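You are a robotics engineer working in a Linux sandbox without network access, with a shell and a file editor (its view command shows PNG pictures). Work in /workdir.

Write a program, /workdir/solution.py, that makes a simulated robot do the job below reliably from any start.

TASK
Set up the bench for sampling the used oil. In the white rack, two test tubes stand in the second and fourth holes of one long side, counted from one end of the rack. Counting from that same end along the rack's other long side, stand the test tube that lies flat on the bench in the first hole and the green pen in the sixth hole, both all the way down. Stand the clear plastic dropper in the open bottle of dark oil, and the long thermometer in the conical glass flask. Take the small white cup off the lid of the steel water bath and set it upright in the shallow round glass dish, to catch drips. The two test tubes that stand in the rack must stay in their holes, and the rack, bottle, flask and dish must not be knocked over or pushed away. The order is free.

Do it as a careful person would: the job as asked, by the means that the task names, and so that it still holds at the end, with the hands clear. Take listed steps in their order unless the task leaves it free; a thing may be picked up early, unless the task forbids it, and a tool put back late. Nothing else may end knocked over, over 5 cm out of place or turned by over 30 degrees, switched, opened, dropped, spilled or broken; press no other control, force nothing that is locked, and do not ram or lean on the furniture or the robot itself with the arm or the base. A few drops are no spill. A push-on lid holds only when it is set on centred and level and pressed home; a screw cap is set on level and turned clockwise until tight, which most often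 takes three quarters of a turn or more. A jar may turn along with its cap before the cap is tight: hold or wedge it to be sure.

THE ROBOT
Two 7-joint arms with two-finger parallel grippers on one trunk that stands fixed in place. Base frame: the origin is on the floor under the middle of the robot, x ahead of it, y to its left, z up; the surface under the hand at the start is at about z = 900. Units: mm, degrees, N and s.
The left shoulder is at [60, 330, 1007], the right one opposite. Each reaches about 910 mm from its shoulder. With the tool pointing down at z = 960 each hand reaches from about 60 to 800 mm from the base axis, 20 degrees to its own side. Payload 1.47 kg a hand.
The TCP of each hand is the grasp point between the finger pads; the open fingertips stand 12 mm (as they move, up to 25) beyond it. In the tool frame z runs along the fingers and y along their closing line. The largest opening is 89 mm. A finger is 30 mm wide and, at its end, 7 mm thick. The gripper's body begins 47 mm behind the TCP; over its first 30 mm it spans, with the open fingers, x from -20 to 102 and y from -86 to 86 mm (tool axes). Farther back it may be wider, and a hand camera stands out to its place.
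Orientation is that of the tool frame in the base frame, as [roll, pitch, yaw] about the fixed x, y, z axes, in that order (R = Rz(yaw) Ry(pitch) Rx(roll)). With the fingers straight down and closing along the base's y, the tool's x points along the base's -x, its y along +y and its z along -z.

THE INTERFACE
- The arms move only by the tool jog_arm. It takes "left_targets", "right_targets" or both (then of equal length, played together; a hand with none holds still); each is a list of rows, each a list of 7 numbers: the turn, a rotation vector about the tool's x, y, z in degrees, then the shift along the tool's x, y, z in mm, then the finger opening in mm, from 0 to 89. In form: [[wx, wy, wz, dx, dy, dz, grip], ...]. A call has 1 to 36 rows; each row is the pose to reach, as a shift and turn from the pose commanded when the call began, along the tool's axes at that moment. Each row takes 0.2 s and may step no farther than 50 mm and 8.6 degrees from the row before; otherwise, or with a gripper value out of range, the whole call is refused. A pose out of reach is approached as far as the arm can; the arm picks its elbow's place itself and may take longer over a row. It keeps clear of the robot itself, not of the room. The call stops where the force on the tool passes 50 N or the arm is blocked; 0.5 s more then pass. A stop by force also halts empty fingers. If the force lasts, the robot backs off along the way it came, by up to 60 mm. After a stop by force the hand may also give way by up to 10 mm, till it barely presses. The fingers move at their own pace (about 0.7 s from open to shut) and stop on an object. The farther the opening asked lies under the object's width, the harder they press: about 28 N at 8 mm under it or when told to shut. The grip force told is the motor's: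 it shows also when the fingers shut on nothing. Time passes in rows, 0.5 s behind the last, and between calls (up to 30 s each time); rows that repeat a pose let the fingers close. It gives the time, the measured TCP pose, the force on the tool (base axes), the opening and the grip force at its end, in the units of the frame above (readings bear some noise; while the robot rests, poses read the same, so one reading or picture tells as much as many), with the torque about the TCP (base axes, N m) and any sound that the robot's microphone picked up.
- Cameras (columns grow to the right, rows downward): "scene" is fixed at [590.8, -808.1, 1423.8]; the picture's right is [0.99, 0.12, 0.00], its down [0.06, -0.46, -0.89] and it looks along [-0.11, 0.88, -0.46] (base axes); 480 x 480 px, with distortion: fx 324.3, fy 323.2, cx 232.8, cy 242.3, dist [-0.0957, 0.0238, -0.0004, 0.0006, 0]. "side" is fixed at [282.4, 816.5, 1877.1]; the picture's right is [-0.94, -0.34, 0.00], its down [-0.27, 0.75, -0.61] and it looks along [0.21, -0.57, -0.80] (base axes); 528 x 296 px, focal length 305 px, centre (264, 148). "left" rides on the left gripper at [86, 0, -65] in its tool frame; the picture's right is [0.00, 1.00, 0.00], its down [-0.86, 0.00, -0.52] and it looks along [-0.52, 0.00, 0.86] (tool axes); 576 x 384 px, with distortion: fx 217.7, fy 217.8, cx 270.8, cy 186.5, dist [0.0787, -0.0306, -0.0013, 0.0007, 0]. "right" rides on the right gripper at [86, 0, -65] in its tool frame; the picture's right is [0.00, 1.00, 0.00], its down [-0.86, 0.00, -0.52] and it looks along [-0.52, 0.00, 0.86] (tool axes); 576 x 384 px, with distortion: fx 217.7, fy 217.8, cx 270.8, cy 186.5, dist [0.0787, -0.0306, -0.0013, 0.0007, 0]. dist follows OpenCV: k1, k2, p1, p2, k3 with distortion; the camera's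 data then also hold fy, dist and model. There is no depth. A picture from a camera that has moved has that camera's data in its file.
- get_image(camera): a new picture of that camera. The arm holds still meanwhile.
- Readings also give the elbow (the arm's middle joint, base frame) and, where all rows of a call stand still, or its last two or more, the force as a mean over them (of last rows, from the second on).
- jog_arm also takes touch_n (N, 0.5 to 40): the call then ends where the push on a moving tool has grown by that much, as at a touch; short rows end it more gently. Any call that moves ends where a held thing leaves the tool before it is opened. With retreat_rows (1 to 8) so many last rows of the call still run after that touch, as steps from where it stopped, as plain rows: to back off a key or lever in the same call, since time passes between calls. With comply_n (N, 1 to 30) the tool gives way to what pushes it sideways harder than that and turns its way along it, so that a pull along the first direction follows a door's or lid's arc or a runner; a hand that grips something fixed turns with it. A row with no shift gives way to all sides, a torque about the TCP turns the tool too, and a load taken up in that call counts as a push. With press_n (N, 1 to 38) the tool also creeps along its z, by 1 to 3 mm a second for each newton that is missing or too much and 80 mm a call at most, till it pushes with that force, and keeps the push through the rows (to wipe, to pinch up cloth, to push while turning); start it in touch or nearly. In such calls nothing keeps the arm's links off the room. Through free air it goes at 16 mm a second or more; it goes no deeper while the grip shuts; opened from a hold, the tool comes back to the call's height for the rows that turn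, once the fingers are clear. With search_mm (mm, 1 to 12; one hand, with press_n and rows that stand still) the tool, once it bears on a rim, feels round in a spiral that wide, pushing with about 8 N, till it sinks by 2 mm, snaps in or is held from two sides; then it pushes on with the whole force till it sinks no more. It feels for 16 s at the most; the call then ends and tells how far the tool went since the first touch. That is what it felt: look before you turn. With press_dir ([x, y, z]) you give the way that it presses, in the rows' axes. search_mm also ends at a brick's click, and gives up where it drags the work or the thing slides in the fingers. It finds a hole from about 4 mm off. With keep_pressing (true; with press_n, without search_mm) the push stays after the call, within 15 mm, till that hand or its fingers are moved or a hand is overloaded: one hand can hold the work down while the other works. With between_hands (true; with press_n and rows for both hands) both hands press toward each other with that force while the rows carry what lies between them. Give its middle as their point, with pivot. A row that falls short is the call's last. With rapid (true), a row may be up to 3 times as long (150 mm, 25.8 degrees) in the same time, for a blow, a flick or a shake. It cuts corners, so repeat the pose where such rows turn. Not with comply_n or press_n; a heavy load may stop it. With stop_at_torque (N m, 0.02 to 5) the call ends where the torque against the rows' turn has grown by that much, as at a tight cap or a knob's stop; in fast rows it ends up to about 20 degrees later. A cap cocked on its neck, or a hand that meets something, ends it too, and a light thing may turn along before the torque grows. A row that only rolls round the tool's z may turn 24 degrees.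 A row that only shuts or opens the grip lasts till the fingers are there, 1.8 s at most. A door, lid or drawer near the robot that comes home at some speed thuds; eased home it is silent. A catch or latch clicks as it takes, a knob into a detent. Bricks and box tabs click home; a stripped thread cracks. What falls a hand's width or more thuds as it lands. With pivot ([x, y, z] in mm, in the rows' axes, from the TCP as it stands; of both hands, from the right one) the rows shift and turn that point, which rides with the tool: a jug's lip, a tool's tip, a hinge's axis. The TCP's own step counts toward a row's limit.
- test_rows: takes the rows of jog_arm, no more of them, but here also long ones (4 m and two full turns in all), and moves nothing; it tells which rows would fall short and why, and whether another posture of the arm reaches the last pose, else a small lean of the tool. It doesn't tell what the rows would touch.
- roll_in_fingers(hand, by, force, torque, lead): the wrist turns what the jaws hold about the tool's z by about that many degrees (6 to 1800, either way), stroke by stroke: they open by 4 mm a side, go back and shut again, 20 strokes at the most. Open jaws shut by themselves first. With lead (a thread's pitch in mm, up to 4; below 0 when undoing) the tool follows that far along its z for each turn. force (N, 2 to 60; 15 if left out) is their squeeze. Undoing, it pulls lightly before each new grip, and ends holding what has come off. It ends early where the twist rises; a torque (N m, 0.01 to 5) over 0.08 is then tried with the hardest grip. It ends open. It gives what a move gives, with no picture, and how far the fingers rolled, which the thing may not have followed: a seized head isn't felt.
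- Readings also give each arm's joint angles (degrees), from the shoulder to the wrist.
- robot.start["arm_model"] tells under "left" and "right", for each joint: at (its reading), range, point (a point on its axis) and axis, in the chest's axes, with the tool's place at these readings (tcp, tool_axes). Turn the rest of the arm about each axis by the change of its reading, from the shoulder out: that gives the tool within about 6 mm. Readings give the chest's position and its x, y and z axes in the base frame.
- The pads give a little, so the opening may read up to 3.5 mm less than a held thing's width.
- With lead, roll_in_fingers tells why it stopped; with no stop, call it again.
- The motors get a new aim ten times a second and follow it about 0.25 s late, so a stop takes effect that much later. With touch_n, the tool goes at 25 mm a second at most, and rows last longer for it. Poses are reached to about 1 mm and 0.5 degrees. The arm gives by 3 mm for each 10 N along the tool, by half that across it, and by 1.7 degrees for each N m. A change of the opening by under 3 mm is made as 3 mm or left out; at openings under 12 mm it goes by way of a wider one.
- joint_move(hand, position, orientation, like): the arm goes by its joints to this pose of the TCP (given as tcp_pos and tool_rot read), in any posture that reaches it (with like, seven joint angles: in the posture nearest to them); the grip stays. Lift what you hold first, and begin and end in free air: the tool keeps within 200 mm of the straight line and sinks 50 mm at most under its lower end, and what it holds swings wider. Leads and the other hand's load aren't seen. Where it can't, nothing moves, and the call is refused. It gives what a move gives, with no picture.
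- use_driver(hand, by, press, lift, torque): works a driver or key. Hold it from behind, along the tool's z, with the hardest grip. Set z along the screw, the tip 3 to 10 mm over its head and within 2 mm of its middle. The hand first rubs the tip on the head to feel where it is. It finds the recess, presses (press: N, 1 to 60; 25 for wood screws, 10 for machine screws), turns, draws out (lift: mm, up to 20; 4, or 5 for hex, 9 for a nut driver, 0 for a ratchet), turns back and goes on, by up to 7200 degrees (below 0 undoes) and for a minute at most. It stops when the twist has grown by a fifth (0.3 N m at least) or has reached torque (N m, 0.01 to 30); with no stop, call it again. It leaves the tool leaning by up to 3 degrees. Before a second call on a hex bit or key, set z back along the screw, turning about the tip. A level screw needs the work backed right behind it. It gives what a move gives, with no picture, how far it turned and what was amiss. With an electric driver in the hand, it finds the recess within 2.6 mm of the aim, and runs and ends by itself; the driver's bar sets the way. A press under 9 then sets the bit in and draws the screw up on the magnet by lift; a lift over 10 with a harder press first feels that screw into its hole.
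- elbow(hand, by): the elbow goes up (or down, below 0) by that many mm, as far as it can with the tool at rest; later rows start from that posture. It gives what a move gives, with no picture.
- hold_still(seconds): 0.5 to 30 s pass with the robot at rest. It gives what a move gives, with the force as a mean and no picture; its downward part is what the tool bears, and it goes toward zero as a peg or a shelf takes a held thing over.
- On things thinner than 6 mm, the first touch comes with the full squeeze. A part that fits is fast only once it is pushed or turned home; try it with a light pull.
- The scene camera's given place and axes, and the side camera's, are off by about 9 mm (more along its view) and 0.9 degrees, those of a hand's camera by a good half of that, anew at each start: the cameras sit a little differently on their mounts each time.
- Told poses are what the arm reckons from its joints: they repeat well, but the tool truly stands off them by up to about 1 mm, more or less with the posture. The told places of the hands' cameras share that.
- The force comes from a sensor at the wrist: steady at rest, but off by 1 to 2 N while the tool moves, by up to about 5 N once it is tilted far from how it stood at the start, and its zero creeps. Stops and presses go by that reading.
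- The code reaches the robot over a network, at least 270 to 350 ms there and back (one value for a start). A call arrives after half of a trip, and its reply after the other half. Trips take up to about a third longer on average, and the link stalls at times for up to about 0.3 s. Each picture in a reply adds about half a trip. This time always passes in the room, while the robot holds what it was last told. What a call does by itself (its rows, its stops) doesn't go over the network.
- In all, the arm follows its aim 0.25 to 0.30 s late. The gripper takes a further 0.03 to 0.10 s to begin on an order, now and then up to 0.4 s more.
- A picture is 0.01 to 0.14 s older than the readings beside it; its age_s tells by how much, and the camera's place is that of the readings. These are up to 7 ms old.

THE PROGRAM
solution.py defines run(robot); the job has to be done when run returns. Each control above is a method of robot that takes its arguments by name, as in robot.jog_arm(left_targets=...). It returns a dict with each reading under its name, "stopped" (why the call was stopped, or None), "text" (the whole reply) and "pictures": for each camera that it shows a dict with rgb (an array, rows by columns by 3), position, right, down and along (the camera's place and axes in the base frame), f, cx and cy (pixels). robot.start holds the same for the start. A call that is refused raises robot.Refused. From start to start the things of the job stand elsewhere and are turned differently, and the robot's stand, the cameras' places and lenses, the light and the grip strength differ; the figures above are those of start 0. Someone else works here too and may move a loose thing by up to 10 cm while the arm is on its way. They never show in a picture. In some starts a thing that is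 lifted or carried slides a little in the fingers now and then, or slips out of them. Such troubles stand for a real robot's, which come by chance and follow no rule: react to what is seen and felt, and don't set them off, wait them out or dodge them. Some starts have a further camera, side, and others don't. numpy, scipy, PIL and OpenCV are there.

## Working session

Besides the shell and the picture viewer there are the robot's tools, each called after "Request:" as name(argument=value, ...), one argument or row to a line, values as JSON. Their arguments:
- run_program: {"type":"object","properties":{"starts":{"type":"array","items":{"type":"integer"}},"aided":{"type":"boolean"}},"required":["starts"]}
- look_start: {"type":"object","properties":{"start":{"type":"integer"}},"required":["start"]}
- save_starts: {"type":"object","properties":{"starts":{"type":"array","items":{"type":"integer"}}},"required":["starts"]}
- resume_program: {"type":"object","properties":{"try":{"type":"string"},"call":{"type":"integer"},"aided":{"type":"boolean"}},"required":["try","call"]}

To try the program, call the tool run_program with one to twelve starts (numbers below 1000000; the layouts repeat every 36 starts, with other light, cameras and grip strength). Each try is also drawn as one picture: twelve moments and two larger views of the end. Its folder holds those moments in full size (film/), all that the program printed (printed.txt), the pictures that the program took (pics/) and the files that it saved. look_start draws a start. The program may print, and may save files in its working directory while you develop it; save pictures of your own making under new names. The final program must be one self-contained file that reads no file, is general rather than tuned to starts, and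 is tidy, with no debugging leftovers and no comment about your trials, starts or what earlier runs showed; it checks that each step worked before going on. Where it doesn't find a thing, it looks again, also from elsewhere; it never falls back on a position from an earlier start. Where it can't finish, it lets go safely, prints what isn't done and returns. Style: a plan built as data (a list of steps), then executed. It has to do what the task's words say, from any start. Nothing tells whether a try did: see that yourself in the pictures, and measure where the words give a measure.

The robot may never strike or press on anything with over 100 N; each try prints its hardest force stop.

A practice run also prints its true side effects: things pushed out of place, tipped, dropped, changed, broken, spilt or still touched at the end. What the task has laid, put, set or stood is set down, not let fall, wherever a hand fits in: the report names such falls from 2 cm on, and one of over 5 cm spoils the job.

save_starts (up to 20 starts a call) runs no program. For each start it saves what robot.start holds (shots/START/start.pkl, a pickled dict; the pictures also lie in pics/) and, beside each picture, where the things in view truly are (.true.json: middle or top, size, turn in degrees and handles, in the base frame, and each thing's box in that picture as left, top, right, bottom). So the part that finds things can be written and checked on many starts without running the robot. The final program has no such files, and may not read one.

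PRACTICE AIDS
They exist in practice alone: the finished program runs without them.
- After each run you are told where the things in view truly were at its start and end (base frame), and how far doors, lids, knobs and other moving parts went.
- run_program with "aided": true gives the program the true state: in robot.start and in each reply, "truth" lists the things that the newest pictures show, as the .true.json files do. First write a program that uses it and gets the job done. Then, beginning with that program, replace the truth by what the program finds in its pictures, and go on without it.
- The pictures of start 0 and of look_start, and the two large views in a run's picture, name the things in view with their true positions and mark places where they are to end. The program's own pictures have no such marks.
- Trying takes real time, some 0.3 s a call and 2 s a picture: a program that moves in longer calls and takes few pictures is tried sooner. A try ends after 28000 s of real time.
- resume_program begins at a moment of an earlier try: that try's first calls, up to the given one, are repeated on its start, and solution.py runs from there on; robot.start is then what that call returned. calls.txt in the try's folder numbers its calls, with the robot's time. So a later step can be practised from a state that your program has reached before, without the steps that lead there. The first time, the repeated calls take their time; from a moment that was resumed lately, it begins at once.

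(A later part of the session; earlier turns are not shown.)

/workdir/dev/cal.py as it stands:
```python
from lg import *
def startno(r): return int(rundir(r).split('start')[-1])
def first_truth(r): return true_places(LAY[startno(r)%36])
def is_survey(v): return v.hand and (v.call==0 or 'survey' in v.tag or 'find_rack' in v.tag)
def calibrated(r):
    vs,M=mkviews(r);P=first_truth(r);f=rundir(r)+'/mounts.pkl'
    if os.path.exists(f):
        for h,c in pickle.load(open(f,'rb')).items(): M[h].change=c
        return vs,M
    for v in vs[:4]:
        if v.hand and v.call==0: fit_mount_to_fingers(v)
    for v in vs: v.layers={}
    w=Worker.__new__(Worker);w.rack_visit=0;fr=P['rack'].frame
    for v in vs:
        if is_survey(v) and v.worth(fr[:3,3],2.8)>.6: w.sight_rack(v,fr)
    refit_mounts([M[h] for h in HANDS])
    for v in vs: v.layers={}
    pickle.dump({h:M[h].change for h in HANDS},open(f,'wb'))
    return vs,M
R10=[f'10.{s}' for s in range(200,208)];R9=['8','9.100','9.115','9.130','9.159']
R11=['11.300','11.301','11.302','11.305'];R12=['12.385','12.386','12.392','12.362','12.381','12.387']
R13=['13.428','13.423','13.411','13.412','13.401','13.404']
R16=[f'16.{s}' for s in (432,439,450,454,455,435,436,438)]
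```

```bash
cd /workdir; cat parts/p93_work.py
```

```text
# ---------------------------------------------------------------- the work

@dataclass
class Hold:
    """What a hand holds, and how: a rod with its grasp and its place in the tool frame, or the cup with its grasp."""
    hand: str
    name: str
    grasp: object
    rod: Rod = None


class Worker(Finder):
    """Takes the things up and puts them where they belong."""

    def __init__(self, robot):
        super().__init__(robot)
        self.hold = None
        self.misses = []    # (thing, grasp) for each grip that got nothing

    def doubt(self, name, grasp):
        """What a grasp costs more for having missed before."""
        return 8.0 * self.misses.count((name, grasp))

    def take_over(self, hold, load):
        self.hold, self.arms.load[hold.hand] = hold, load
        del self.bench.places[hold.name]

    def let_go(self, opening, rise):
        hand, self.hold = self.hold.hand, None
        self.arms.load[hand] = None
        self.arms.jog(hand, [shifted(self.arms.tool(hand), rise * UP)] * 3, [opening] * 3)

    def check_hold(self):
        if self.arms.width(self.hold.hand) < (3.0 if self.hold.rod else 2 * CUP_RADIUS - 4.5):
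            raise Dropped(f'the {self.hold.name} has left the fingers')

    # ------------------------------------------------------------ rods

    def choose_grasp(self, name, into):
        """The hand and grasp that best serve both to take the rod and to stand it in its place."""
        rod, best = self.bench.places[name], (np.inf, None, None)
        for cost, grasp in standing_grasps(name):
            cost += self.doubt(name, grasp)
            for hand in HANDS:
                if cost + 12 > best[0]:
                    break
                taking = self.rate(hand, grasp_ways(self.bench, hand, name, rod, grasp), (name,), EASY_POSTURE)
                if taking and cost + taking[0] + 6 < best[0]:
                    ways = insertion_ways(self.bench, hand, name, into, grasp.held(name, rod))
                    standing = self.rate(hand, ways, (name,), EASY_POSTURE)
                    if standing and cost + taking[0] + standing[0] < best[0]:
                        best = cost + taking[0] + standing[0], hand, grasp
        return best

    def best_takings(self, hand, name):
        """The two cheapest grasps by which this hand can take the rod up as it lies: (cost, hand, grasp)."""
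        rod, found = self.bench.places[name], []
        for cost, grasp in shifting_grasps(name):
            if len(found) < 3 or cost + 4 < min(f[0] for f in found):
                taking = self.rate(hand, grasp_ways(self.bench, hand, name, rod, grasp), (name,), EASY_POSTURE)
                found += [(cost + self.doubt(name, grasp) + taking[0], hand, grasp)] if taking else []
        return sorted(found, key=lambda f: f[0])[:2]

    def best_standings(self, hand, name, into):
        """The two cheapest grasps by which this hand can stand the rod in its place: (cost, hand, grasp)."""
        rod, found = self.bench.places[name], []
        for cost, grasp in standing_grasps(name):
            if sum(f[0] < cost + 10 for f in found) > 1:
                break
            ways = insertion_ways(self.bench, hand, name, into, grasp.held(name, rod))
            standing = self.rate(hand, ways, (name,), EASY_POSTURE)
            found += [(cost + standing[0], hand, grasp)] if standing else []
        return sorted(found, key=lambda f: f[0])[:2]

    def choose_shift(self, name, into):
        """How to lay a rod down where it can be taken for standing: cost, hand, grasp, and its new place."""
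        bench = self.bench
        takings = [option for hand in HANDS for option in self.best_takings(hand, name)]
        standings = [option for hand in HANDS for option in self.best_standings(hand, name, into)]

        def cheapest(options, spot):
            best = (np.inf, None, None)
            for cost, hand, grasp in sorted(options, key=lambda option: option[0]):
                if cost + 8 < best[0]:
                    step = self.rate(hand, grasp_ways(bench, hand, name, spot, grasp)[:2], (name,), EASY_POSTURE)
                    if step and cost + step[0] < best[0]:
                        best = cost + step[0], hand, grasp
            return best

        plans = []
        for cost, spot in free_spots(bench, name)[:400] if takings and standings else ():
            second = cheapest(standings, spot)
            first = cheapest(takings, spot) if second[1] else second
            if first[1]:
                plans.append((cost + first[0] + second[0], first[1], first[2], spot))
                if len(plans) == 14:
                    break
        return min(plans, key=lambda plan: plan[0], default=(np.inf, None, None, None))

    def come_over(self, hand, name, grasp, hover):
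        """Comes down from the hover, looking on the way; gives the pose to grip at, or None if the rod has moved."""
        arms, bench, opening = self.arms, self.bench, grasp.opening(name)
        planned = grasp.tool(bench.places[name], opening)
        seen = self.seen_lying(arms.look(hand), name)
        if seen is None and name not in bench.found_again:
            return self.look_again(name)
        rod = bench.places[name] = seen or bench.places[name]
        tool = grasp.tool(rod, opening)
        distance, angle = pose_gap(tool, planned)
        way = (0, [hover, shifted(tool, 30 * UP), tool])
        if distance > 20 or angle > 8 or not clear_ways([way], bench.solids((name, 'bench')), opening, 1.0):
            return None
        arms.glide(hand, way[1][1:2])
        seen = self.seen_lying(arms.look(hand), name)
        moved = seen is None or np.linalg.norm(seen.at(grasp.grip) - rod.at(grasp.grip)) > 20
        if moved and name not in bench.found_again:
            arms.glide(hand, [hover])
            return self.look_again(name)
        arms.glide(hand, [shifted(tool, 7 * UP)])
        return tool

    def take_rod(self, hand, name, grasp):
        """Takes the lying rod and lifts it; False if it does not lie where it was thought to."""
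        arms, bench, kind, opening = self.arms, self.bench, RODS[name], grasp.opening(name)
        arms.grip(hand, opening)
        hover = self.go(hand, grasp_ways(bench, hand, name, bench.places[name], grasp))[1][0]
        tool = self.come_over(hand, name, grasp, hover)
        if tool is None:
            return False
        bench.found_again.discard(name)
        arms.feel(hand, shifted(tool, -5 * UP))
        landed, back = arms.tool(hand), [shifted(tool, 30 * UP), hover]
        if landed[2, 3] - tool[2, 3] < 2.5:
            seat, snug = shifted(landed, TIP_ROOM * UP), 2 * kind.radius + 4
            if grasp.roll:
                arms.jog(hand, [seat] * 2, [snug] * 2)
                seat = shifted(seat, grasp.tool(bench.places[name], snug)[:3, 3] - tool[:3, 3])
            arms.jog(hand, [seat] * 3, [arms.opening[hand], 0.0, 0.0])
            note('grip', name, landed[2, 3] - tool[2, 3], arms.width(hand))
            if (2 * kind.radius - 4 if grasp.grip in kind.grips else 4.0) < arms.width(hand) < 2 * kind.radius + 4:
                held = grasp.held(name, bench.places[name])
                self.take_over(Hold(hand, name, grasp, held), rod_spheres(name, held))
                arms.glide(hand, back)
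                self.check_hold()
                return True
            arms.grip(hand, opening)
        note('missed', name, landed[2, 3] - tool[2, 3])
        self.misses.append((name, grasp))
        arms.glide(hand, back)
        self.find_anew(name)
        return False

    def forget(self, name):
        """Has a thing looked for again before the next try."""
        self.bench.lost[name] = middle_of(name, self.bench.places.pop(name))

    def look_again(self, name):
        """Finds a thing anew, and notes if it has not moved after all."""
        before = middle_of(name, self.bench.places[name])
        self.find_anew(name)
        if np.linalg.norm(middle_of(name, self.bench.places[name]) - before) < 20:
            self.bench.found_again.add(name)

    def lay_rod(self, spot):
        arms, hand, name, grasp = self.arms, self.hold.hand, self.hold.name, self.hold.grasp
        hover, low, down = self.go(hand, grasp_ways(self.bench, hand, name, spot, grasp))[1]
        arms.glide(hand, [low, shifted(down, 14 * UP)])
        for force in (2.5, 7.0):
            if arms.tool(hand)[2, 3] > down[2, 3] + 4:
                arms.feel(hand, shifted(down, -5 * UP), force)
        self.let_go(grasp.opening(name), 1.0 + abs(grasp.roll) / 8)
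        self.bench.places[name] = spot
        arms.glide(hand, [low, hover])

    def insert(self, into):
        """Stands the held rod in its place; where it meets the rim, it is tried as if it had turned in the fingers."""
        arms, bench, hand, name, held = self.arms, self.bench, self.hold.hand, self.hold.name, self.hold.rod
        best = self.rate(hand, insertion_ways(bench, hand, name, into, held))
        if not best:
            raise Setback('there is no way into the ' + into)
        self.refresh(into, hand, bench.mouth(name, into)[0], best[1])
        azimuth, lean = self.go(hand, insertion_ways(bench, hand, name, into, held))[2]
        if self.has_moved(arms.look(hand), into):
            self.find_anew(into)
            azimuth, lean = self.go(hand, insertion_ways(bench, hand, name, into, held))[2]
        mouth, lever = bench.mouth(name, into)[0], self.hold.grasp.grip
        for offset in np.array([0, 1, 2, -1, 3, -2, 4]) * MOUTH_STEP[into]:
            turned = held.turned(lever, np.degrees(offset / lever))
            above, down, back, fall = insertion(bench, name, into, turned, azimuth, lean)
            axis = unit(above[:3, 3] - down[:3, 3])
            near = shifted(above, (mouth[2] + 18 - CARRY_Z) / axis[2] * axis)
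            arms.glide(hand, [near])
            arms.look(hand)  # DEV
            arms.feel(hand, shifted(down, np.clip(fall, -20.0, 0.0) * axis))
            self.check_hold()
            left = (arms.tool(hand)[:3, 3] - down[:3, 3]) @ axis
            note('left to go', name, offset, left)
            if left < 18:
                self.let_go(release_opening(name), 0.5)
                bench.stood[name] = into
                back = shifted(back, max(left, 0.0) * axis)
                return arms.glide(hand, [back, shifted(back, 60 * UP)], 15.0)
            arms.glide(hand, [near], 15.0)
        arms.glide(hand, [above])
        raise Setback(f'the {name} does not go into the {into}')

    def stand(self, name, into):
        """Takes a rod and stands it in its place; one that lies awkwardly is first laid down elsewhere."""
        shifted_already = False
        for _ in range(6):
            cost, hand, grasp = self.choose_grasp(name, into)
            note('grasp', name, cost, hand, grasp)
            if hand is None or (cost > 45 and not shifted_already):
                shift_cost, shifter, first, spot = self.choose_shift(name, into)
                note('shift', name, shift_cost, shifter, first)
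                if shift_cost < cost:
                    if self.take_rod(shifter, name, first):
                        self.lay_rod(spot)
                        shifted_already = True
                    continue
            if hand is None:
                break
            if self.take_rod(hand, name, grasp):
                return self.insert(into)
        self.forget(name)
        raise Setback('there is no way to take the ' + name)

    # ------------------------------------------------------------ the cup

    def in_dish(self):
        return np.r_[self.bench.places['dish'][:2], VESSELS['dish'].floor_z + CUP_HEIGHT]

    def choose_cup_grasp(self):
        """The hand and grasp that best serve both to take the cup and to set it in the dish."""
        bench, best = self.bench, (np.inf, None, None)
        for grasps in CUP_GRASPS:
            for grasp, hand in product(grasps, HANDS):
                taking = self.rate(hand, cup_ways(bench, bench.places['cup'], grasp), ('cup',), EASY_POSTURE)
                setting = taking and self.rate(hand, cup_ways(bench, self.in_dish(), grasp), ('cup',), EASY_POSTURE)
                if setting and taking[0] + setting[0] + self.doubt('cup', grasp) < best[0]:
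                    best = taking[0] + setting[0] + self.doubt('cup', grasp), hand, grasp
            if best[1] and not self.doubt('cup', best[2]):
                break
        return best

    def take_cup(self, hand, grasp):
        """Takes the cup and lifts it; False if it does not stand where it was thought to."""
        arms, bench = self.arms, self.bench
        arms.grip(hand, CUP_OPENING)
        _, (away, _, _), azimuth = self.go(hand, cup_ways(bench, bench.places['cup'], grasp))
        for height in (48, 25):
            rim, score, _ = self.search('cup', [arms.look(hand)], bench.places['cup'], 16)
            note('stands', 'cup', rim, score)
            if score > 0.6 * SURE['cup']:
                bench.places['cup'] = rim
            elif 'cup' not in bench.found_again:
                arms.glide(hand, [away])
                self.look_again('cup')
                return False
            arms.glide(hand, [grasp.tool(bench.places['cup'], azimuth, height)])
        down, lifted = (grasp.tool(bench.places['cup'], azimuth, height) for height in (0, 48))
        bench.found_again.discard('cup')
        arms.feel(hand, down)
        landed = arms.tool(hand)[2, 3] < down[2, 3] + 7
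        if landed and -4.5 < arms.grip(hand, 2 * CUP_RADIUS - 6) - 2 * CUP_RADIUS < 3:
            note('grip', 'cup', arms.tool(hand)[2, 3] - down[2, 3], pose_gap(arms.tool(hand), down)[0], arms.width(hand))
            self.take_over(Hold(hand, 'cup', grasp), np.array([[*grasp.held(), 24.0]]))
            arms.glide(hand, [lifted, away])
            self.check_hold()
            return True
        note('missed', 'cup', arms.tool(hand)[2, 3] - down[2, 3], arms.width(hand))
        self.misses.append(('cup', grasp))
        arms.grip(hand, CUP_OPENING)
        arms.glide(hand, [lifted, away])
        self.find_anew('cup')
        return False

    def put_cup(self, rim, into=None):
        arms, hand, grasp = self.arms, self.hold.hand, self.hold.grasp
        _, (away, lifted, down), azimuth = self.go(hand, cup_ways(self.bench, rim, grasp))
        if into and self.has_moved(arms.look(hand), into):
            self.forget(into)
            raise Setback(f'the {into} has been moved')
        arms.glide(hand, [lifted, grasp.tool(rim, azimuth, 18)])
        arms.feel(hand, grasp.tool(rim, azimuth, -6), 2.5)
        self.check_hold()
        note('left to go', 'cup', arms.tool(hand)[2, 3] - down[2, 3])
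        if arms.tool(hand)[2, 3] > down[2, 3] + 8:
            arms.glide(hand, [lifted, away])
            raise Setback('the cup came down on something')
        self.let_go(CUP_OPENING, 0.5)
        self.bench.places['cup'] = rim
        arms.glide(hand, [lifted, away])

    def choose_lid_place(self, hand, grasp):
        """A place before the lid's handle to which this grasp can bring the cup for a firm one, or None."""
        rated = []
        for rim in apply(self.bench.frame, [[497, y, LID_Z + CUP_HEIGHT] for y in (620, 560, 500, 440)]):
            steps = [self.rate(hand, cup_ways(self.bench, rim, g), ('cup',)) for g in (grasp, CupGrasp(45))]
            rated += [(steps[0][0] + steps[1][0], rim)] if all(steps) else []
        return min(rated, key=lambda option: option[0], default=(np.inf, None))[1]

    def set_upright(self, name, into):
        """Takes the cup and sets it in the dish; one that is hard to reach is first brought nearer on the lid."""
        bench, shifted_already = self.bench, False
        for _ in range(6):
            _, hand, grasp = self.choose_cup_grasp()
            note('cup', hand, grasp)
            if hand is None:
                break
            to_shift = not grasp.firm and not shifted_already and on_lid(bench.places[name])
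            nearer = self.choose_lid_place(hand, grasp) if to_shift else None
            if not self.take_cup(hand, grasp):
                continue
            if nearer is not None:
                self.put_cup(nearer)
                shifted_already = True
                continue
            best = self.rate(hand, cup_ways(bench, self.in_dish(), grasp))
            self.refresh(into, hand, bench.places[into], best[1] if best else None)
            self.put_cup(self.in_dish(), into)
            bench.stood[name] = into
            return
        self.forget(name)
        raise Setback('there is no way to take the cup')

    # ------------------------------------------------------------ steps, and what to do after a setback

    def free_hand(self):
        """Lays down what is still held on a free part of the bench, or notes where it was lost."""
        arms, bench, hold = self.arms, self.bench, self.hold
        if hold is None:
            return
        with suppress(Dropped):
            arms.call('hold_still', seconds=1.0)
            self.check_hold()
            for _, spot in free_spots(bench, hold.name if hold.rod else 'pen')[:120]:
                rim = np.r_[middle_of('pen', spot)[:2], BENCH_Z + CUP_HEIGHT]
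                ways = (grasp_ways(bench, hold.hand, hold.name, spot, hold.grasp) if hold.rod
                        else cup_ways(bench, rim, hold.grasp))
                if self.rate(hold.hand, ways):
                    return self.lay_rod(spot) if hold.rod else self.put_cup(rim)
            raise Setback(f'there is no place to lay the {hold.name} down')
        below = apply(arms.tool(hold.hand), arms.load[hold.hand][:, :3].mean(0))
        over_bath = bench.furniture['bath'][0].distance(np.r_[below[:2], LID_Z - 30]) < 0
        bench.lost[hold.name] = np.r_[below[:2], LID_Z if over_bath else BENCH_Z]
        self.let_go(40.0, 0.0)

    def attempt(self, step):
        """One try at a step, with a look at what came of it."""
        bench = self.bench
        self.free_hand()
        for name in (step.into, step.thing):
            if name not in bench.places:
                self.find_anew(name)
        self.check_neighbours(step.thing, step.into)
        bench.stood.pop(step.thing, None)
        getattr(self, step.action)(step.thing, step.into)
        if not self.is_in_place(step.thing, step.into):
            bench.lost[step.thing] = np.r_[bench.mouth(step.thing, step.into)[0][:2], BENCH_Z]
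            bench.places.pop(step.thing, None)
            raise Setback(f'the {step.thing} is not to be seen in its place')

    def carry_out(self, step):
        """Tries a step till it is done; gives what went wrong in the end, or None."""
        for _ in range(TRIES):
            try:
                return self.attempt(step)
            except Exception as setback:  # whatever it is, the hands must still be freed and the other steps tried
                note('SETBACK', type(setback).__name__, setback)
                trouble = setback
                if isinstance(setback, Missing):
                    break
        return str(trouble)

    def withdraw(self):
        """Sets down what is still held, and takes both arms away from the work."""
        with suppress(Exception):
            self.free_hand()
        for hand in HANDS:
            with suppress(Exception):
                self.park(hand)


@dataclass(frozen=True)
class Step:
    action: str
    thing: str
    into: str


# The tall thermometer comes last, so that it is not in the way of the rest.
PLAN = [
    Step('stand', 'test tube', 'rack'),
    Step('stand', 'pen', 'rack'),
    Step('stand', 'dropper', 'bottle'),
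    Step('set_upright', 'cup', 'dish'),
    Step('stand', 'thermometer', 'flask'),
]
TRIES = 3
ROUNDS = 2  # a step that has failed is taken up again after the others


def run(robot):
    worker = Worker(robot)
    with suppress(Exception):  # what is not found now is looked for again at its step
        worker.get_bearings()
    open_steps = dict.fromkeys(PLAN)
    for _ in range(ROUNDS):
        open_steps = {step: trouble for step in open_steps if (trouble := worker.carry_out(step))}
    worker.withdraw()
    for step, trouble in open_steps.items():
        print(f'Not done: the {step.thing} in the {step.into} ({trouble}).')
```

```bash
cd /workdir; cat parts/p7_arms.py parts/p91_move.py parts/p3_view.py
```

```text
# ---------------------------------------------------------------- the robot

LONGEST_HOP = np.array([24, 22, 24, 22, 24, 22, 40])


class Trouble(Exception):
    """Something did not go as planned."""


class Setback(Trouble):
    """A move could not be made, or did not do what it should."""


class Dropped(Trouble):
    """What the hand held has left it."""


class Missing(Trouble):
    """A thing is nowhere to be seen."""


class Arms:
    """The robot's calls, in terms of poses and postures."""

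    def __init__(self, robot):
        self.robot, self.readings = robot, robot.start
        self.opening = {hand: 89.0 for hand in HANDS}
        self.load = {hand: None for hand in HANDS}
        self.rng = np.random.default_rng(0)
        pictures = robot.start['pictures']
        self.mounts = {hand: Mount(np.linalg.inv(self.tool(hand)) @ picture_pose(pictures[hand])) for hand in HANDS}
        self.start_views = [self.view(camera, picture) for camera, picture in pictures.items()]

    def tool(self, hand):
        rotation = Rotation.from_euler('xyz', self.readings[hand + '_tool_rot'], degrees=True)
        return pose(rotation.as_matrix(), self.readings[hand + '_tcp_pos'])

    def joints(self, hand):
        return np.array(self.readings[hand + '_joint angles'], float)

    def width(self, hand):
        return self.readings[hand + '_gripper_width']

    def spheres(self, hand, joints=None):
        """The whole arm, as it stands or in another posture."""
        links, tools = arm_spheres(hand, (self.joints(hand) if joints is None else joints)[None])
        parts = [hand_spheres(self.opening[hand])] + ([] if self.load[hand] is None else [self.load[hand]])
        return np.concatenate([links[0], placed(tools, np.concatenate(parts))[0]])

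    def view(self, camera, picture):
        if camera not in HANDS:
            return View(picture)
        return View(picture, camera, self.tool(camera), self.mounts[camera], self.width(camera), self.load[camera])

    def look(self, camera):
        return self.view(camera, self.robot.get_image(camera=camera)['pictures'][camera])

    def call(self, control, **arguments):
        """Gives why the call was stopped, or None."""
        self.readings = getattr(self.robot, control)(**arguments)
        return self.readings['stopped']

    def jog(self, hand, tools, openings=None, **options):
        """Plays the poses as rows; gives why it was stopped, or None."""
        openings = [self.opening[hand]] * len(tools) if openings is None else openings
        for first in range(0, len(tools), 36):
            inverse = np.linalg.inv(self.tool(hand))
            rows = [[*Rotation.from_matrix(step[:3, :3]).as_rotvec(degrees=True), *step[:3, 3], opening]
                    for step, opening in zip(inverse @ np.array(tools[first:first + 36]), openings[first:])]
            stopped = self.call('jog_arm', **{hand + '_targets': np.array(rows, float).tolist()}, **options)
            self.opening[hand] = rows[-1][6]
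            if stopped:
                return stopped
        return None

    def glide(self, hand, corners, mm=25.0, opening=None):
        """Straight ways through free air."""
        if opening is not None:
            self.opening[hand] = opening
        self.expect_no_stop(hand, self.jog(hand, along([self.tool(hand), *corners], mm)[1:]))
        if pose_gap(self.tool(hand), corners[-1])[0] > 6:
            raise Setback('the arm fell short')

    def feel(self, hand, goal, force=3.0):
        """Goes slowly toward the goal until something is touched; tells whether it was."""
        stopped = self.jog(hand, between(self.tool(hand), goal, 3.0), touch_n=force)
        if stopped and 'as much as was asked' not in stopped:
            self.expect_no_stop(hand, stopped)
        return bool(stopped)

    def grip(self, hand, opening):
        self.jog(hand, [self.tool(hand)], [opening])
        return self.width(hand)

    def expect_no_stop(self, hand, stopped):
        if stopped:
            raise (Setback if 'force' in stopped or self.load[hand] is None else Dropped)(stopped)

    def travel(self, hand, space, goal, wary_of):
        """Goes to a posture by the joints, round all that is known to be in the way; tells whether it got there."""
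        for _ in range(3):
            now = self.joints(hand)
            if sweep(goal - now) < 8:
                return True
            route = space.route(now, goal, self.rng, wary_of) or space.route(now, goal, self.rng)
            if route is None:
                break
            if all(self.hop(hand, q) for a, b in zip([now] + route, route) for q in hops(a, b)):
                return True
        return False

    def hop(self, hand, goal):
        """One short move by the joints; tells whether the arm came to about that posture."""
        tool = link_frames(hand, goal)[7]
        with warnings.catch_warnings():
            warnings.simplefilter('ignore')
            angles = Rotation.from_matrix(tool[:3, :3]).as_euler('xyz', degrees=True)
        try:
            self.expect_no_stop(hand, self.call('joint_move', hand=hand, position=tool[:3, 3].tolist(),
                                                orientation=angles.tolist(), like=goal.tolist()))
        except self.robot.Refused:
            now = self.joints(hand)
            return np.abs(goal - now).max() > 12 and self.hop(hand, (now + goal) / 2) and self.hop(hand, goal)
        elbows = link_frames(hand, np.array([self.joints(hand), goal]))[:, 3, :3, 3]
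        return np.linalg.norm(elbows[0] - elbows[1]) < 30 and np.abs(self.joints(hand) - goal)[3:].max() < 25


def hops(a, b):
    """Postures from a (left out) to b, so near each other that joint_move keeps to them."""
    return np.linspace(a, b, 2 + int((np.abs(b - a) / LONGEST_HOP).max()))[1:]
# ---------------------------------------------------------------- getting about

class Mover:
    """Takes the arms through the room as it is known."""

    def __init__(self, robot):
        self.arms = Arms(robot)
        for view in self.arms.start_views:
            if view.hand:
                fit_mount_to_fingers(view)
                view.layers.pop('clear', None)
        self.bench = Bench(find_bench(self.arms.start_views))
        self.rest = {hand: self.choose_rest(hand) for hand in HANDS}

    def space(self, hand, without=(), opening=None, other_at_rest=False):
        arms, other = self.arms, OTHER[hand]
        spheres = arms.spheres(other, self.rest[other] if other_at_rest else None)
        return Space(hand, self.bench.solids(without), spheres, opening or arms.opening[hand], arms.load[hand])

    def rate(self, hand, ways, without=(), now=None):
        """The best of the ways for this arm with the other one at rest: (cost, posture, way), or None."""
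        now = self.arms.joints(hand) if now is None else now
        return self.space(hand, without, 40.0, True).best_posture(now, ways) if ways else None

    def go(self, hand, ways, without=(), near=None):
        """Takes the hand to the start of the best way that it can get to, and gives that way."""
        self.park(OTHER[hand])
        shunned = []
        for _ in range(4):
            space = self.space(hand, without)
            best = space.best_posture(self.arms.joints(hand) if near is None else near, ways, shunned)
            if best is None:
                break
            if self.arms.travel(hand, space, best[1], [self.bench.tall_things()]):
                return best[2]
            shunned.append(best[1])
        raise Setback('there is no free way for the arm')

    def choose_rest(self, hand):
        """A folded posture as far from the work as the room allows."""
        q = np.array([[swing, lift, 0.0, 95, 0, 80 - lift, 0] for swing in range(-120, 1, 10) for lift in (-30, -45)])
        room = Space(hand, self.bench.solids(), np.array([[0, 0, -1e3, 1]]), 89.0).gap(q)
        over_bench = self.bench.local(link_frames(hand, q)[:, 7, :3, 3])[:, 0]
        cost = np.maximum(over_bench - 100, 0) / 10 + np.abs(q[:, 0] + 60) / 10 + np.maximum(60 - room, 0)
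        return q[cost.argmin()]

    def park(self, hand):
        goal = np.r_[self.rest[hand][:6], np.clip(self.arms.joints(hand)[6], -90, 90)]
        for _ in range(2):
            resting = np.linalg.norm(self.arms.tool(hand)[:3, 3] - link_frames(hand, goal)[7, :3, 3]) < 20
            if resting or self.arms.travel(hand, self.space(hand), goal, [self.bench.tall_things()]):
                return
        raise Setback('there is no free way for the arm')
# ---------------------------------------------------------------- pictures

BENCH_Z = 900.0


class Mount:
    """Where a hand camera sits in the tool frame; it starts as told and is refined on the fingers and the rack."""

    def __init__(self, told):
        self.told, self.change = told, np.zeros(6)
        self.fingers, self.sightings = None, []

    def matrix(self, change=None):
        change = self.change if change is None else change
        return self.told @ pose(Rotation.from_rotvec(change[3:], degrees=True).as_matrix(), change[:3])


def picture_pose(picture):
    axes = np.stack([picture['right'], picture['down'], picture['along']], 1)
    return pose(Rotation.from_matrix(axes).as_matrix(), picture['position'])


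class View:
    """A picture with its camera; that of a hand is placed by the tool's pose and the mount."""

    def __init__(self, picture, hand=None, tool=None, mount=None, opening=89.0, load=None):
        self.rgb = np.asarray(picture['rgb'])
        self.hand, self.tool, self.mount, self.opening, self.load = hand, tool, mount, opening, load
        self.told = picture_pose(picture)
        self.focal = np.array([picture['f'], picture.get('fy', picture['f'])])
        self.centre = np.array([picture['cx'], picture['cy']])
        self.dist = np.array(picture.get('dist', np.zeros(5)), float)
        self.layers = {}

    @property
    def camera(self):
        return self.told if self.hand is None else self.tool @ self.mount.matrix()

    @property
    def eye(self):
        return self.camera[:3, 3]

    def project(self, points, camera=None):
        """Pixels of points (..., 3); far outside the picture for what lies behind or beside the camera."""
        camera = self.camera if camera is None else camera
        p = (points - camera[:3, 3]) @ camera[:3, :3]
        depth = np.maximum(p[..., 2], 1e-3)
        x, y = p[..., 0] / depth, p[..., 1] / depth
        r2 = np.minimum(x * x + y * y, 2.8)
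        k1, k2, p1, p2, k3 = self.dist
        scale = 1 + r2 * (k1 + r2 * (k2 + r2 * k3))
        u = x * scale + 2 * p1 * x * y + p2 * (r2 + 2 * x * x)
        v = y * scale + 2 * p2 * x * y + p1 * (r2 + 2 * y * y)
        pixels = np.stack([u, v], -1) * self.focal + self.centre
        pixels[(r2 >= 2.8) | (p[..., 2] < 1)] = -1000.0
        return pixels

    def rays(self, pixels):
        """Directions in the camera's frame, with a depth of one."""
        lens = np.array([[self.focal[0], 0, self.centre[0]], [0, self.focal[1], self.centre[1]], [0, 0, 1]])
        flat = cv2.undistortPoints(np.asarray(pixels, float).reshape(-1, 1, 2), lens, self.dist)[:, 0]
        return np.c_[flat, np.ones(len(flat))]

    def layer(self, name):
        if name not in self.layers:
            self.layers[name] = getattr(self, 'make_' + name)()
        return self.layers[name]

    def make_colour(self):
        return np.log(self.rgb.astype(np.float32) + 12)

    def make_light(self):
        return np.log(self.layer('grey') + 12)

    def make_slope(self):
        return np.dstack(slopes(blur(self.layer('light'), 1.2))[::-1])

    def make_green(self):
        return self.layer('colour') @ np.float32([-0.5, 1, -0.5])

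    def make_warm(self):
        return self.layer('colour') @ np.float32([1, 0, -1])

    def make_grey(self):
        return self.rgb.astype(np.float32) @ np.float32([0.3, 0.5, 0.2])

    def make_clear(self):
        """One where the picture shows the room, zero on the hand's own gripper and at the border."""
        clear = np.zeros(self.rgb.shape[:2], np.uint8)
        clear[2:-2, 2:-2] = 1
        if self.hand is not None:
            half, tip = self.opening / 2, fingertip(self.opening)
            boxes = [((-25, -55, -150), (25, 55, -45))]
            for side in (-1, 1):
                boxes += [((-16, side * (half - 1), tip + 1), (16, side * (half + 8), tip - 60)),
                          ((-16, side * half, tip - 12), (16, side * (half + 16), tip - 60)),
                          ((-18, side * (half + 2), tip - 42), (18, side * (half + 30), -60)),
                          ((-10, side * (half + 10), -32), (10, side * (63 + 0.55 * half), -60))]
            if self.load is not None:
                boxes += [(bead[:3] - bead[3], bead[:3] + bead[3]) for bead in self.load]
            slack = 1.0
            for a, b in boxes:
                low, high = np.minimum(a, b) - slack, np.maximum(a, b) + slack
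                solid = np.stack(np.meshgrid(*np.linspace(low, high, 7).T), -1).reshape(-1, 3)
                pixels = self.project(solid, self.mount.matrix())
                pixels = pixels[pixels[:, 0] > -900]
                if len(pixels) > 2:
                    cv2.fillConvexPoly(clear, cv2.convexHull(pixels.astype(np.int32)), 0)
        return clear.astype(np.float32)

    def read(self, name, pixels):
        """A layer's values at pixels (..., 2)."""
        shape = pixels.shape[:-1]
        flat = pixels.reshape(-1, 2).astype(np.float32)
        padded = np.zeros((-(-len(flat) // 1024) * 1024, 2), np.float32)
        padded[:len(flat)] = flat
        border = cv2.BORDER_CONSTANT if name == 'clear' else cv2.BORDER_REPLICATE
        values = cv2.remap(self.layer(name), padded.reshape(-1, 1024, 2), None, cv2.INTER_LINEAR, borderMode=border)
        return values.reshape(-1, *values.shape[2:])[:len(flat)].reshape(shape + values.shape[2:])

    def sees(self, points):
        return self.read('clear', self.project(np.asarray(points, float))) > 0.99

    def grain(self, points):
        """How many mm a pixel spans at these points."""
        return np.linalg.norm(points - self.eye, axis=-1) / self.focal[0]

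    def worth(self, points, coarsest):
        """From one where level details show sharply, to zero where a pixel spans the coarsest mm."""
        steep = (self.eye[2] - points[..., 2]) / np.linalg.norm(points - self.eye, axis=-1)
        span = self.grain(points) / np.sqrt(np.maximum(steep, 0.01))
        return np.float32(np.clip((1 - span / coarsest) / 0.55, 0, 1))

    def screened(self, points, screens):
        """Which of the points are hidden by one of these solids."""
        rise = np.maximum(self.eye[2] - points[..., 2:], 1.0)
        hidden = np.zeros(points.shape[:-1], bool)
        for height in (3, 25, 50, 75, 105, 135, 170, 220, 280) if screens else ():
            on_ray = points + (self.eye - points) * np.minimum(height / rise, 0.9)
            for solid in screens:
                hidden |= solid.distance(on_ray) < 3
        return hidden


class Patch:
    """A level grid of points, onto which pictures are laid."""

    def __init__(self, centre, size, step, yaw=0.0):
        self.step = step
        self.axes = np.array([heading(yaw), heading(yaw + 90.0)])
        self.shape = tuple(int(n) for n in np.ceil(np.broadcast_to(size, 2) / step))
        self.origin = np.array(centre, float) - (np.array(self.shape) - 1) / 2 * step @ self.axes
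        self.points = self.at(np.stack(np.indices(self.shape), -1))

    def at(self, index):
        return self.origin + np.asarray(index, float) * self.step @ self.axes

    def lay(self, view, name, screens=()):
        """The layer as it falls on the grid, and where the view covers the grid."""
        pixels = view.project(self.points)
        cover = view.read('clear', pixels) > 0.99
        skip = max(1, int(8 / self.step))
        hidden = view.screened(self.points[::skip, ::skip], screens)
        cover &= ~hidden.repeat(skip, 0).repeat(skip, 1)[:self.shape[0], :self.shape[1]]
        return view.read(name, pixels), cover.astype(np.float32)

    def ahead(self, image, offset):
        """For each place, the image's value at this offset from it."""
        di, dj = self.axes @ offset / self.step
        return cv2.warpAffine(image, np.array([[1, 0, -dj], [0, 1, -di]]), image.shape[::-1])

    def mean_along(self, image, span):
        """For each place, the image's mean over a line of this span with its middle there."""
        image = (self.ahead(image, span / 4) + self.ahead(image, -span / 4)) / 2
        return image if np.linalg.norm(span) < 3.5 * self.step else self.mean_along(image, span / 2)

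    def highest(self, image, border):
        """Where the image is highest, leaving out a border of that many mm, and its value there."""
        n = max(int(border / self.step), 1)
        inner = image[n:-n, n:-n]
        i, j = np.add(np.unravel_index(inner.argmax(), inner.shape), n)
        index = i - 1 + summit(image[i - 1:i + 2, j])[0], j - 1 + summit(image[i, j - 1:j + 2])[0]
        return self.at(index), float(image[i, j])


def blur(image, sigma):
    return cv2.GaussianBlur(image, (0, 0), sigma)


def correlate(image, kernel):
    return cv2.filter2D(image, -1, np.float32(kernel), borderType=cv2.BORDER_CONSTANT)


def slopes(image):
    return cv2.Sobel(image, -1, 0, 1, scale=0.125), cv2.Sobel(image, -1, 1, 0, scale=0.125)


def summit(values):
    """Place of the maximum along the last axis, between samples, and its height."""
    i = np.clip(values.argmax(-1), 1, values.shape[-1] - 2)[..., None]
    a, b, c = (np.take_along_axis(values, i + k, -1)[..., 0] for k in (-1, 0, 1))
    return i[..., 0] + np.clip(0.5 * (a - c) / np.minimum(a - 2 * b + c, -1e-9), -1, 1), b


def onto_level(rays, camera, z):
    """Where rays of a camera meet the level z."""
    d = rays @ camera[:3, :3].T
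    return camera[:3, 3] + d * ((z - camera[2, 3]) / d[:, 2])[:, None]


class Trace:
    """Edges (bright toward the outward side) or dark lines, looked for across a curve as a view shows it."""

    def __init__(self, view, points, tangents, outward, reach, kind, camera=None, layer='grey', sigma=0.8):
        self.view = view
        start = view.project(points, camera)
        along = unit(view.project(points + 0.2 * tangents, camera) - start)
        self.normal = along[:, ::-1] * [1, -1]
        self.normal *= np.sign(((view.project(points + 0.2 * outward, camera) - start) * self.normal).sum(1))[:, None]
        steps = np.arange(-reach - 3.0, reach + 3.01, 0.5)
        line = start[:, None] + steps[:, None] * self.normal[:, None]
        profile = np.mean([view.read(layer, line + k * along[:, None]) for k in (-1, 0, 1)], 0)
        response = ndimage.gaussian_filter1d(profile, 2 * sigma, axis=1, order=1 if kind == 'edge' else 2)
        where, self.strength = summit(response[:, 6:-6] * (1 - 0.4 * (steps[6:-6] / reach) ** 2))
        self.pixels = start + (0.5 * where - reach)[:, None] * self.normal
        self.seen = view.read('clear', self.pixels) > 0.99

    def misses(self, points, camera=None):
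        """By how many pixels the curve lies outward of what was found."""
        return ((self.view.project(points, camera) - self.pixels) * self.normal).sum(1)


def circle(count):
    """Outward and tangent directions round a level circle."""
    angles = np.arange(count) * 360.0 / count
    return heading(angles), heading(angles + 90)
```

```bash
cd /workdir; cat dev/tv.py dev/z7.py dev/z6.py dev/aid.py dev/build.py dev/stub.txt; ls runs | tail -80 | tr '\n' ' '
```

```text
# views of a tidy run, rebuilt from its pics
from cal import *
from PIL import Image
def tidy_views(r):
    d=rundir(r);M={h:Mount(MOUNT) for h in HANDS};out=[]
    c=[0]*9+[int(l.split()[0]) for l in open(d+'/calls.txt') if 'get_image' in l];k=9
    for f in sorted(glob.glob(d+'/pics/*.png')):
        b=os.path.basename(f);cam=b[4:-4];call=0
        if not b.startswith('000'): call=c[k];k+=1
        if cam not in HANDS: continue
        p=json.load(open(f[:-3]+'json'));p['rgb']=np.array(Image.open(f).convert('RGB'))
        v=View(p,cam,picture_pose(p)@np.linalg.inv(MOUNT),M[cam],89.,None);v.call=call;out.append(v)
    return out,M
def calibrate(r,vs,M,n):
    for v in vs[:2]: fit_mount_to_fingers(v)
    for v in vs: v.layers={}
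    w=Worker.__new__(Worker);w.rack_visit=0;fr=first_truth(r)['rack'].frame
    for v in vs[:n]:
        if v.worth(fr[:3,3],2.8)>.8: w.sight_rack(v,fr)
    refit_mounts([M[h] for h in HANDS])
    for v in vs: v.layers={}
from tv import *
r='27.520';vs,M=tidy_views(r);sv=[v for v in vs if v.call<=68];calibrate(r,vs,M,len(sv));T=first_truth(r)
B=Bench(room_of(startno(r)));B.places.update({k:T[k] for k in('rack','bottle')});w=Worker.__new__(Worker);w.bench=B
print([(v.call,v.hand) for v in sv]);print('true',T['flask'],B.local(T['flask']))
for lab,V in (('all',sv),('no dup',[v for v in sv if v.call!=37])):
    p,s,_=w.search('flask',V);print(lab,B.local(p).round(),round(s,2),'true',round(w.search('flask',V,np.r_[T['flask'][:2],900],20)[1],2))
p=w.search('flask',sv)[0]
for q,lab in ((p,'found'),(T['flask'],'true')):
    print(lab,[(v.call,round(w.search('flask',[v],np.r_[q[:2],900],16)[1],2),round(float(v.worth(q,3.14)*v.sees(q)),2)) for v in sv if v.sees(q)])
ims=[]
for v in sv:
    if v.call in (36,19,22,11,68,25):
        im=np.ascontiguousarray(v.rgb[...,::-1])
        for q,col in ((p,(0,0,255)),(T['flask'],(0,160,0))):
            for x in v.project(q+26*circle(12)[0]): cv2.circle(im,(int(x[0]),int(x[1])),1,col,-1)
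        ims.append(im)
cv2.imwrite('a.png',grid(ims,3))
from dry import *
def setup(n,name,done):
    K.clear();K.update(true_places(LAY[n]),room=room_of(n))
    tap=Tap(Dry(n));TAP[:]=[tap];W.clear();lib.note=lambda *a:None;w=Worker(tap);quick(w)
    for k,into in done.items(): w.bench.places.pop(k,None);w.bench.stood[k]=into
    return w
ALL={'test tube':'rack','pen':'rack','dropper':'bottle','cup':'dish'}
if __name__=='__main__':
    name='thermometer';w=setup(21,name,ALL);b=w.bench
    print('bench frame',b.frame[:3,3],bearing(b.frame[:3,0]))
    for x in (765,775,783,790):
        rod=b.places[name]=lying(name,[x,-536],86);t0=time.time()
        print(x,w.choose_grasp(name,'flask'),[w.best_takings(h,name) for h in HANDS],round(time.time()-t0))
    rod=b.places[name]=lying(name,[783,-536],86);h='right'
    for c,g in shifting_grasps(name):
        if g.roll: continue
        tool=g.tool(rod,g.opening(name));q=postures(h,tool);q=q[joint_margin(q)>4]
        if len(q):
            ways=grasp_ways(b,h,name,rod,g)
            print(g,'n',len(q),'hand gap %.0f'%gap(placed(tool[None],hand_spheres(g.opening(name))),b.solids((name,'bench')))[0],'ways',len(ways),'link %.0f'%w.space(h,(name,),40.,True).link_gap(q).max(),[len(postures(h,shifted(tool,r*UP))) for r in (30,80,120,165)])
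from truthy import *
import lib,traceback
class Tap:
    """records calls and pictures"""
    def __init__(s,robot):
        s.robot=robot;s.start=robot.start;s.Refused=robot.Refused;s.calls=[];s.truth=robot.start.get('truth');s.n=0;s.time=0
    def __getattr__(s,n):
        def f(**k):
            t=time.time();h=W and W[0].hold;drop=False
            if h and h.name in DROP and n in('jog_arm','joint_move') and 'touch_n' not in k:
                DROP[h.name]-=1
                if DROP[h.name]<=0:
                    del DROP[h.name];drop=True;key=h.hand+'_targets'
                    if key in k: k[key]=k[key][:int(RNG.integers(1,len(k[key])+1))]
            try:
                r=getattr(s.robot,n)(**k)
                if drop:
                    z=r[h.hand+'_tcp_pos'];wd=r[h.hand+'_gripper_width']
                    s.robot.jog_arm(**{h.hand+'_targets':[[0,0,0,0,0,0,wd+22]]*4});r=s.robot.jog_arm(**{h.hand+'_targets':[[0,0,0,0,0,0,0]]*6})
                    r['stopped']='the held thing left the tool';lib.note('LETFALL',h.name,str(z),str([(t['centre'],t.get('yaw'),t.get('tilt')) for t in r.get('truth',[]) if NAMES.get(t['name'],t['name'])==h.name and (h.name!='test tube' or abs(t['centre'][2]-979)>1)]))
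            except s.robot.Refused as e: s.calls.append((n,k,{'refused':str(e)},None,0));lib.note('refused',n,str(e)[:40]);raise
            s.truth=r.get('truth',s.truth);s.n+=1;s.time=r.get('time',s.time)
            s.calls.append((n,k,{a:b for a,b in r.items() if a not in('pictures','truth')},r.get('truth'),time.time()-t))
            if r.get('stopped') and 'as was asked' not in r['stopped']: lib.note('STOP',r['stopped'][:160])
            return r
        return f
def start_no(): return int(os.getcwd().split('start')[-1])
LOG=[];NOTES=[];TAP=[];DROP={};RNG=np.random.default_rng(start_no() if 'start' in os.getcwd() else 0)
_view=Arms.view
def view(self,camera,picture):
    v=_view(self,camera,picture);tap=TAP[0]
    LOG.append(dict(picture=picture,hand=v.hand,tool=v.tool,opening=v.opening,load=v.load,truth=tap.truth,call=tap.n,joints={h:self.joints(h) for h in HANDS},hold=bool(W) and W[0].hold and dict(name=W[0].hold.name,grasp=W[0].hold.grasp,rod=W[0].hold.rod),tag=' '.join(f.name for f in traceback.extract_stack()[-7:-2])));return v
Arms.view=view
W=[];_init=Worker.__init__
def init(s,r): _init(s,r);W.append(s)
Worker.__init__=init
def fmt(name,x):
    T=true_places(TAP[0].truth or LAY[start_no()%36]) if name else {}
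    if isinstance(x,Rack):
        t=true_places(LAY[start_no()%36])['rack'];return 'e%.1f'%max(np.linalg.norm(x.hole(k,False)-t.hole(k,False)) for k in(1,6))
    if isinstance(x,Rod):
        if name not in T: return 'e?'
        b=T[name];d=middle_of(name,x)-middle_of(name,b);return 'e%.0f,%.1f,%.0fd'%(d@b.axis,d@np.cross(UP,b.axis),wrap(bearing(x.axis)-bearing(b.axis)))
    if isinstance(x,np.ndarray): return 'e%.1f'%np.linalg.norm((x-T[name])[:2]) if name in T else 'e?'
    if isinstance(x,Grasp): return 'g%.0f p%.0f%s%s'%(x.grip,x.pitch,' cf'*x.camera_at_foot,' r%.0f'%x.roll if x.roll else '')
    if isinstance(x,CupGrasp): return '%d%s'%(x.tilt,{15:'',5:'c',0:'e'}[x.from_edge])
    if isinstance(x,float): return '%.2f'%x if abs(x)<1 else '%.1f'%x
    return str(x)
def note(*a):
    name=next((x for x in a if isinstance(x,str) and x in SURE),None)
    NOTES.append('%d v%d t%.0f '%(TAP[0].n,len(LOG)-1,TAP[0].time)+' '.join(fmt(name,x) for x in a))
    open('notes.txt','w').write('\n'.join(NOTES)+'\n')
    if a[0]=='SETBACK' and not isinstance(a[2],Trouble): print(''.join(traceback.format_exception(a[2]))[-700:])
    if a[0] in('SETBACK','missed','LETFALL') and 'left the tool' not in NOTES[-1] or a[0]=='STOP' and 'left the tool' not in NOTES[-1]: print(NOTES[-1][:130])
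lib.note=note
class loud(suppress):
    def __exit__(s,t,v,tb):
        if t and not issubclass(t,Trouble): print(''.join(traceback.format_exception(v))[-700:])
        return super().__exit__(t,v,tb)
lib.suppress=loud
def run(robot):
    tap=Tap(robot);TAP[:]=[tap];W.clear();LOG.clear();NOTES.clear();t0=time.time()
    try: lib.run(tap)
    finally:
        pickle.dump(LOG,open('views.pkl','wb'));pickle.dump(tap.calls,open('calls.pkl','wb'))
        if W: pickle.dump({h:W[0].arms.mounts[h].change for h in HANDS},open('mounts.pkl','wb'))
        print('real',round(time.time()-t0),'in calls',round(sum(c[4] for c in tap.calls)))
"""concatenate the parts into a tidy single file"""
import glob,re,ast,sys
out=[]
for f in sorted(glob.glob('/workdir/parts/p*.py')):
    t=''.join(l for l in open(f) if not re.match(r'\s*note\(',l) and '# DEV' not in l)
    out.append(t.strip('\n'))
src='\n\n\n'.join(out)+'\n'
tree=ast.parse(src)
open(sys.argv[1] if len(sys.argv)>1 else '/workdir/solution.py','w').write(src)
defs=[n.name for n in ast.walk(tree) if isinstance(n,(ast.FunctionDef,ast.ClassDef))]
defs+=[t.id for n in tree.body if isinstance(n,ast.Assign) for t0 in n.targets for t in ast.walk(t0) if isinstance(t,ast.Name)]
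for d in defs:
    if len(re.findall(r'\b'+re.escape(d)+r'\b',src))<2 and not d.startswith(('make_','__')) and d!='run': print('unused',d)
L=src.split('\n');print(len(L),'lines; long:',sum(len(l)>120 for l in L),'max',max(map(len,L)))
import sys
sys.path.insert(0,'/workdir/dev')
from aid import run
017_start456 017_start460 018_start450 018_start461 018_start462 018_start463 018_start464 018_start465 018_start466 018_start467 019_start432 019_start450 019_start463 019_start467 020_start458 020_start468 020_start469 020_start470 020_start500 020_start536 021_start471 021_start472 021_start473 021_start474 021_start475 021_start476 021_start477 021_start478 021_start480 021_start481 021_start482 021_start483 022_start484 022_start485 022_start486 022_start487 022_start488 022_start489 022_start490 022_start491 022_start492 022_start493 023_start494 023_start495 023_start496 023_start497 023_start498 023_start499 023_start501 023_start502 023_start503 023_start504 023_start505 023_start572 024_start498 025_start506 025_start507 025_start508 025_start509 025_start510 025_start511 025_start512 025_start513 025_start529 025_start531 025_start534 025_start608 026_start608 027_start514 027_start516 027_start517 027_start518 027_start519 027_start520 027_start521 027_start522 027_start523 027_start524 027_start525 027_start526 
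```

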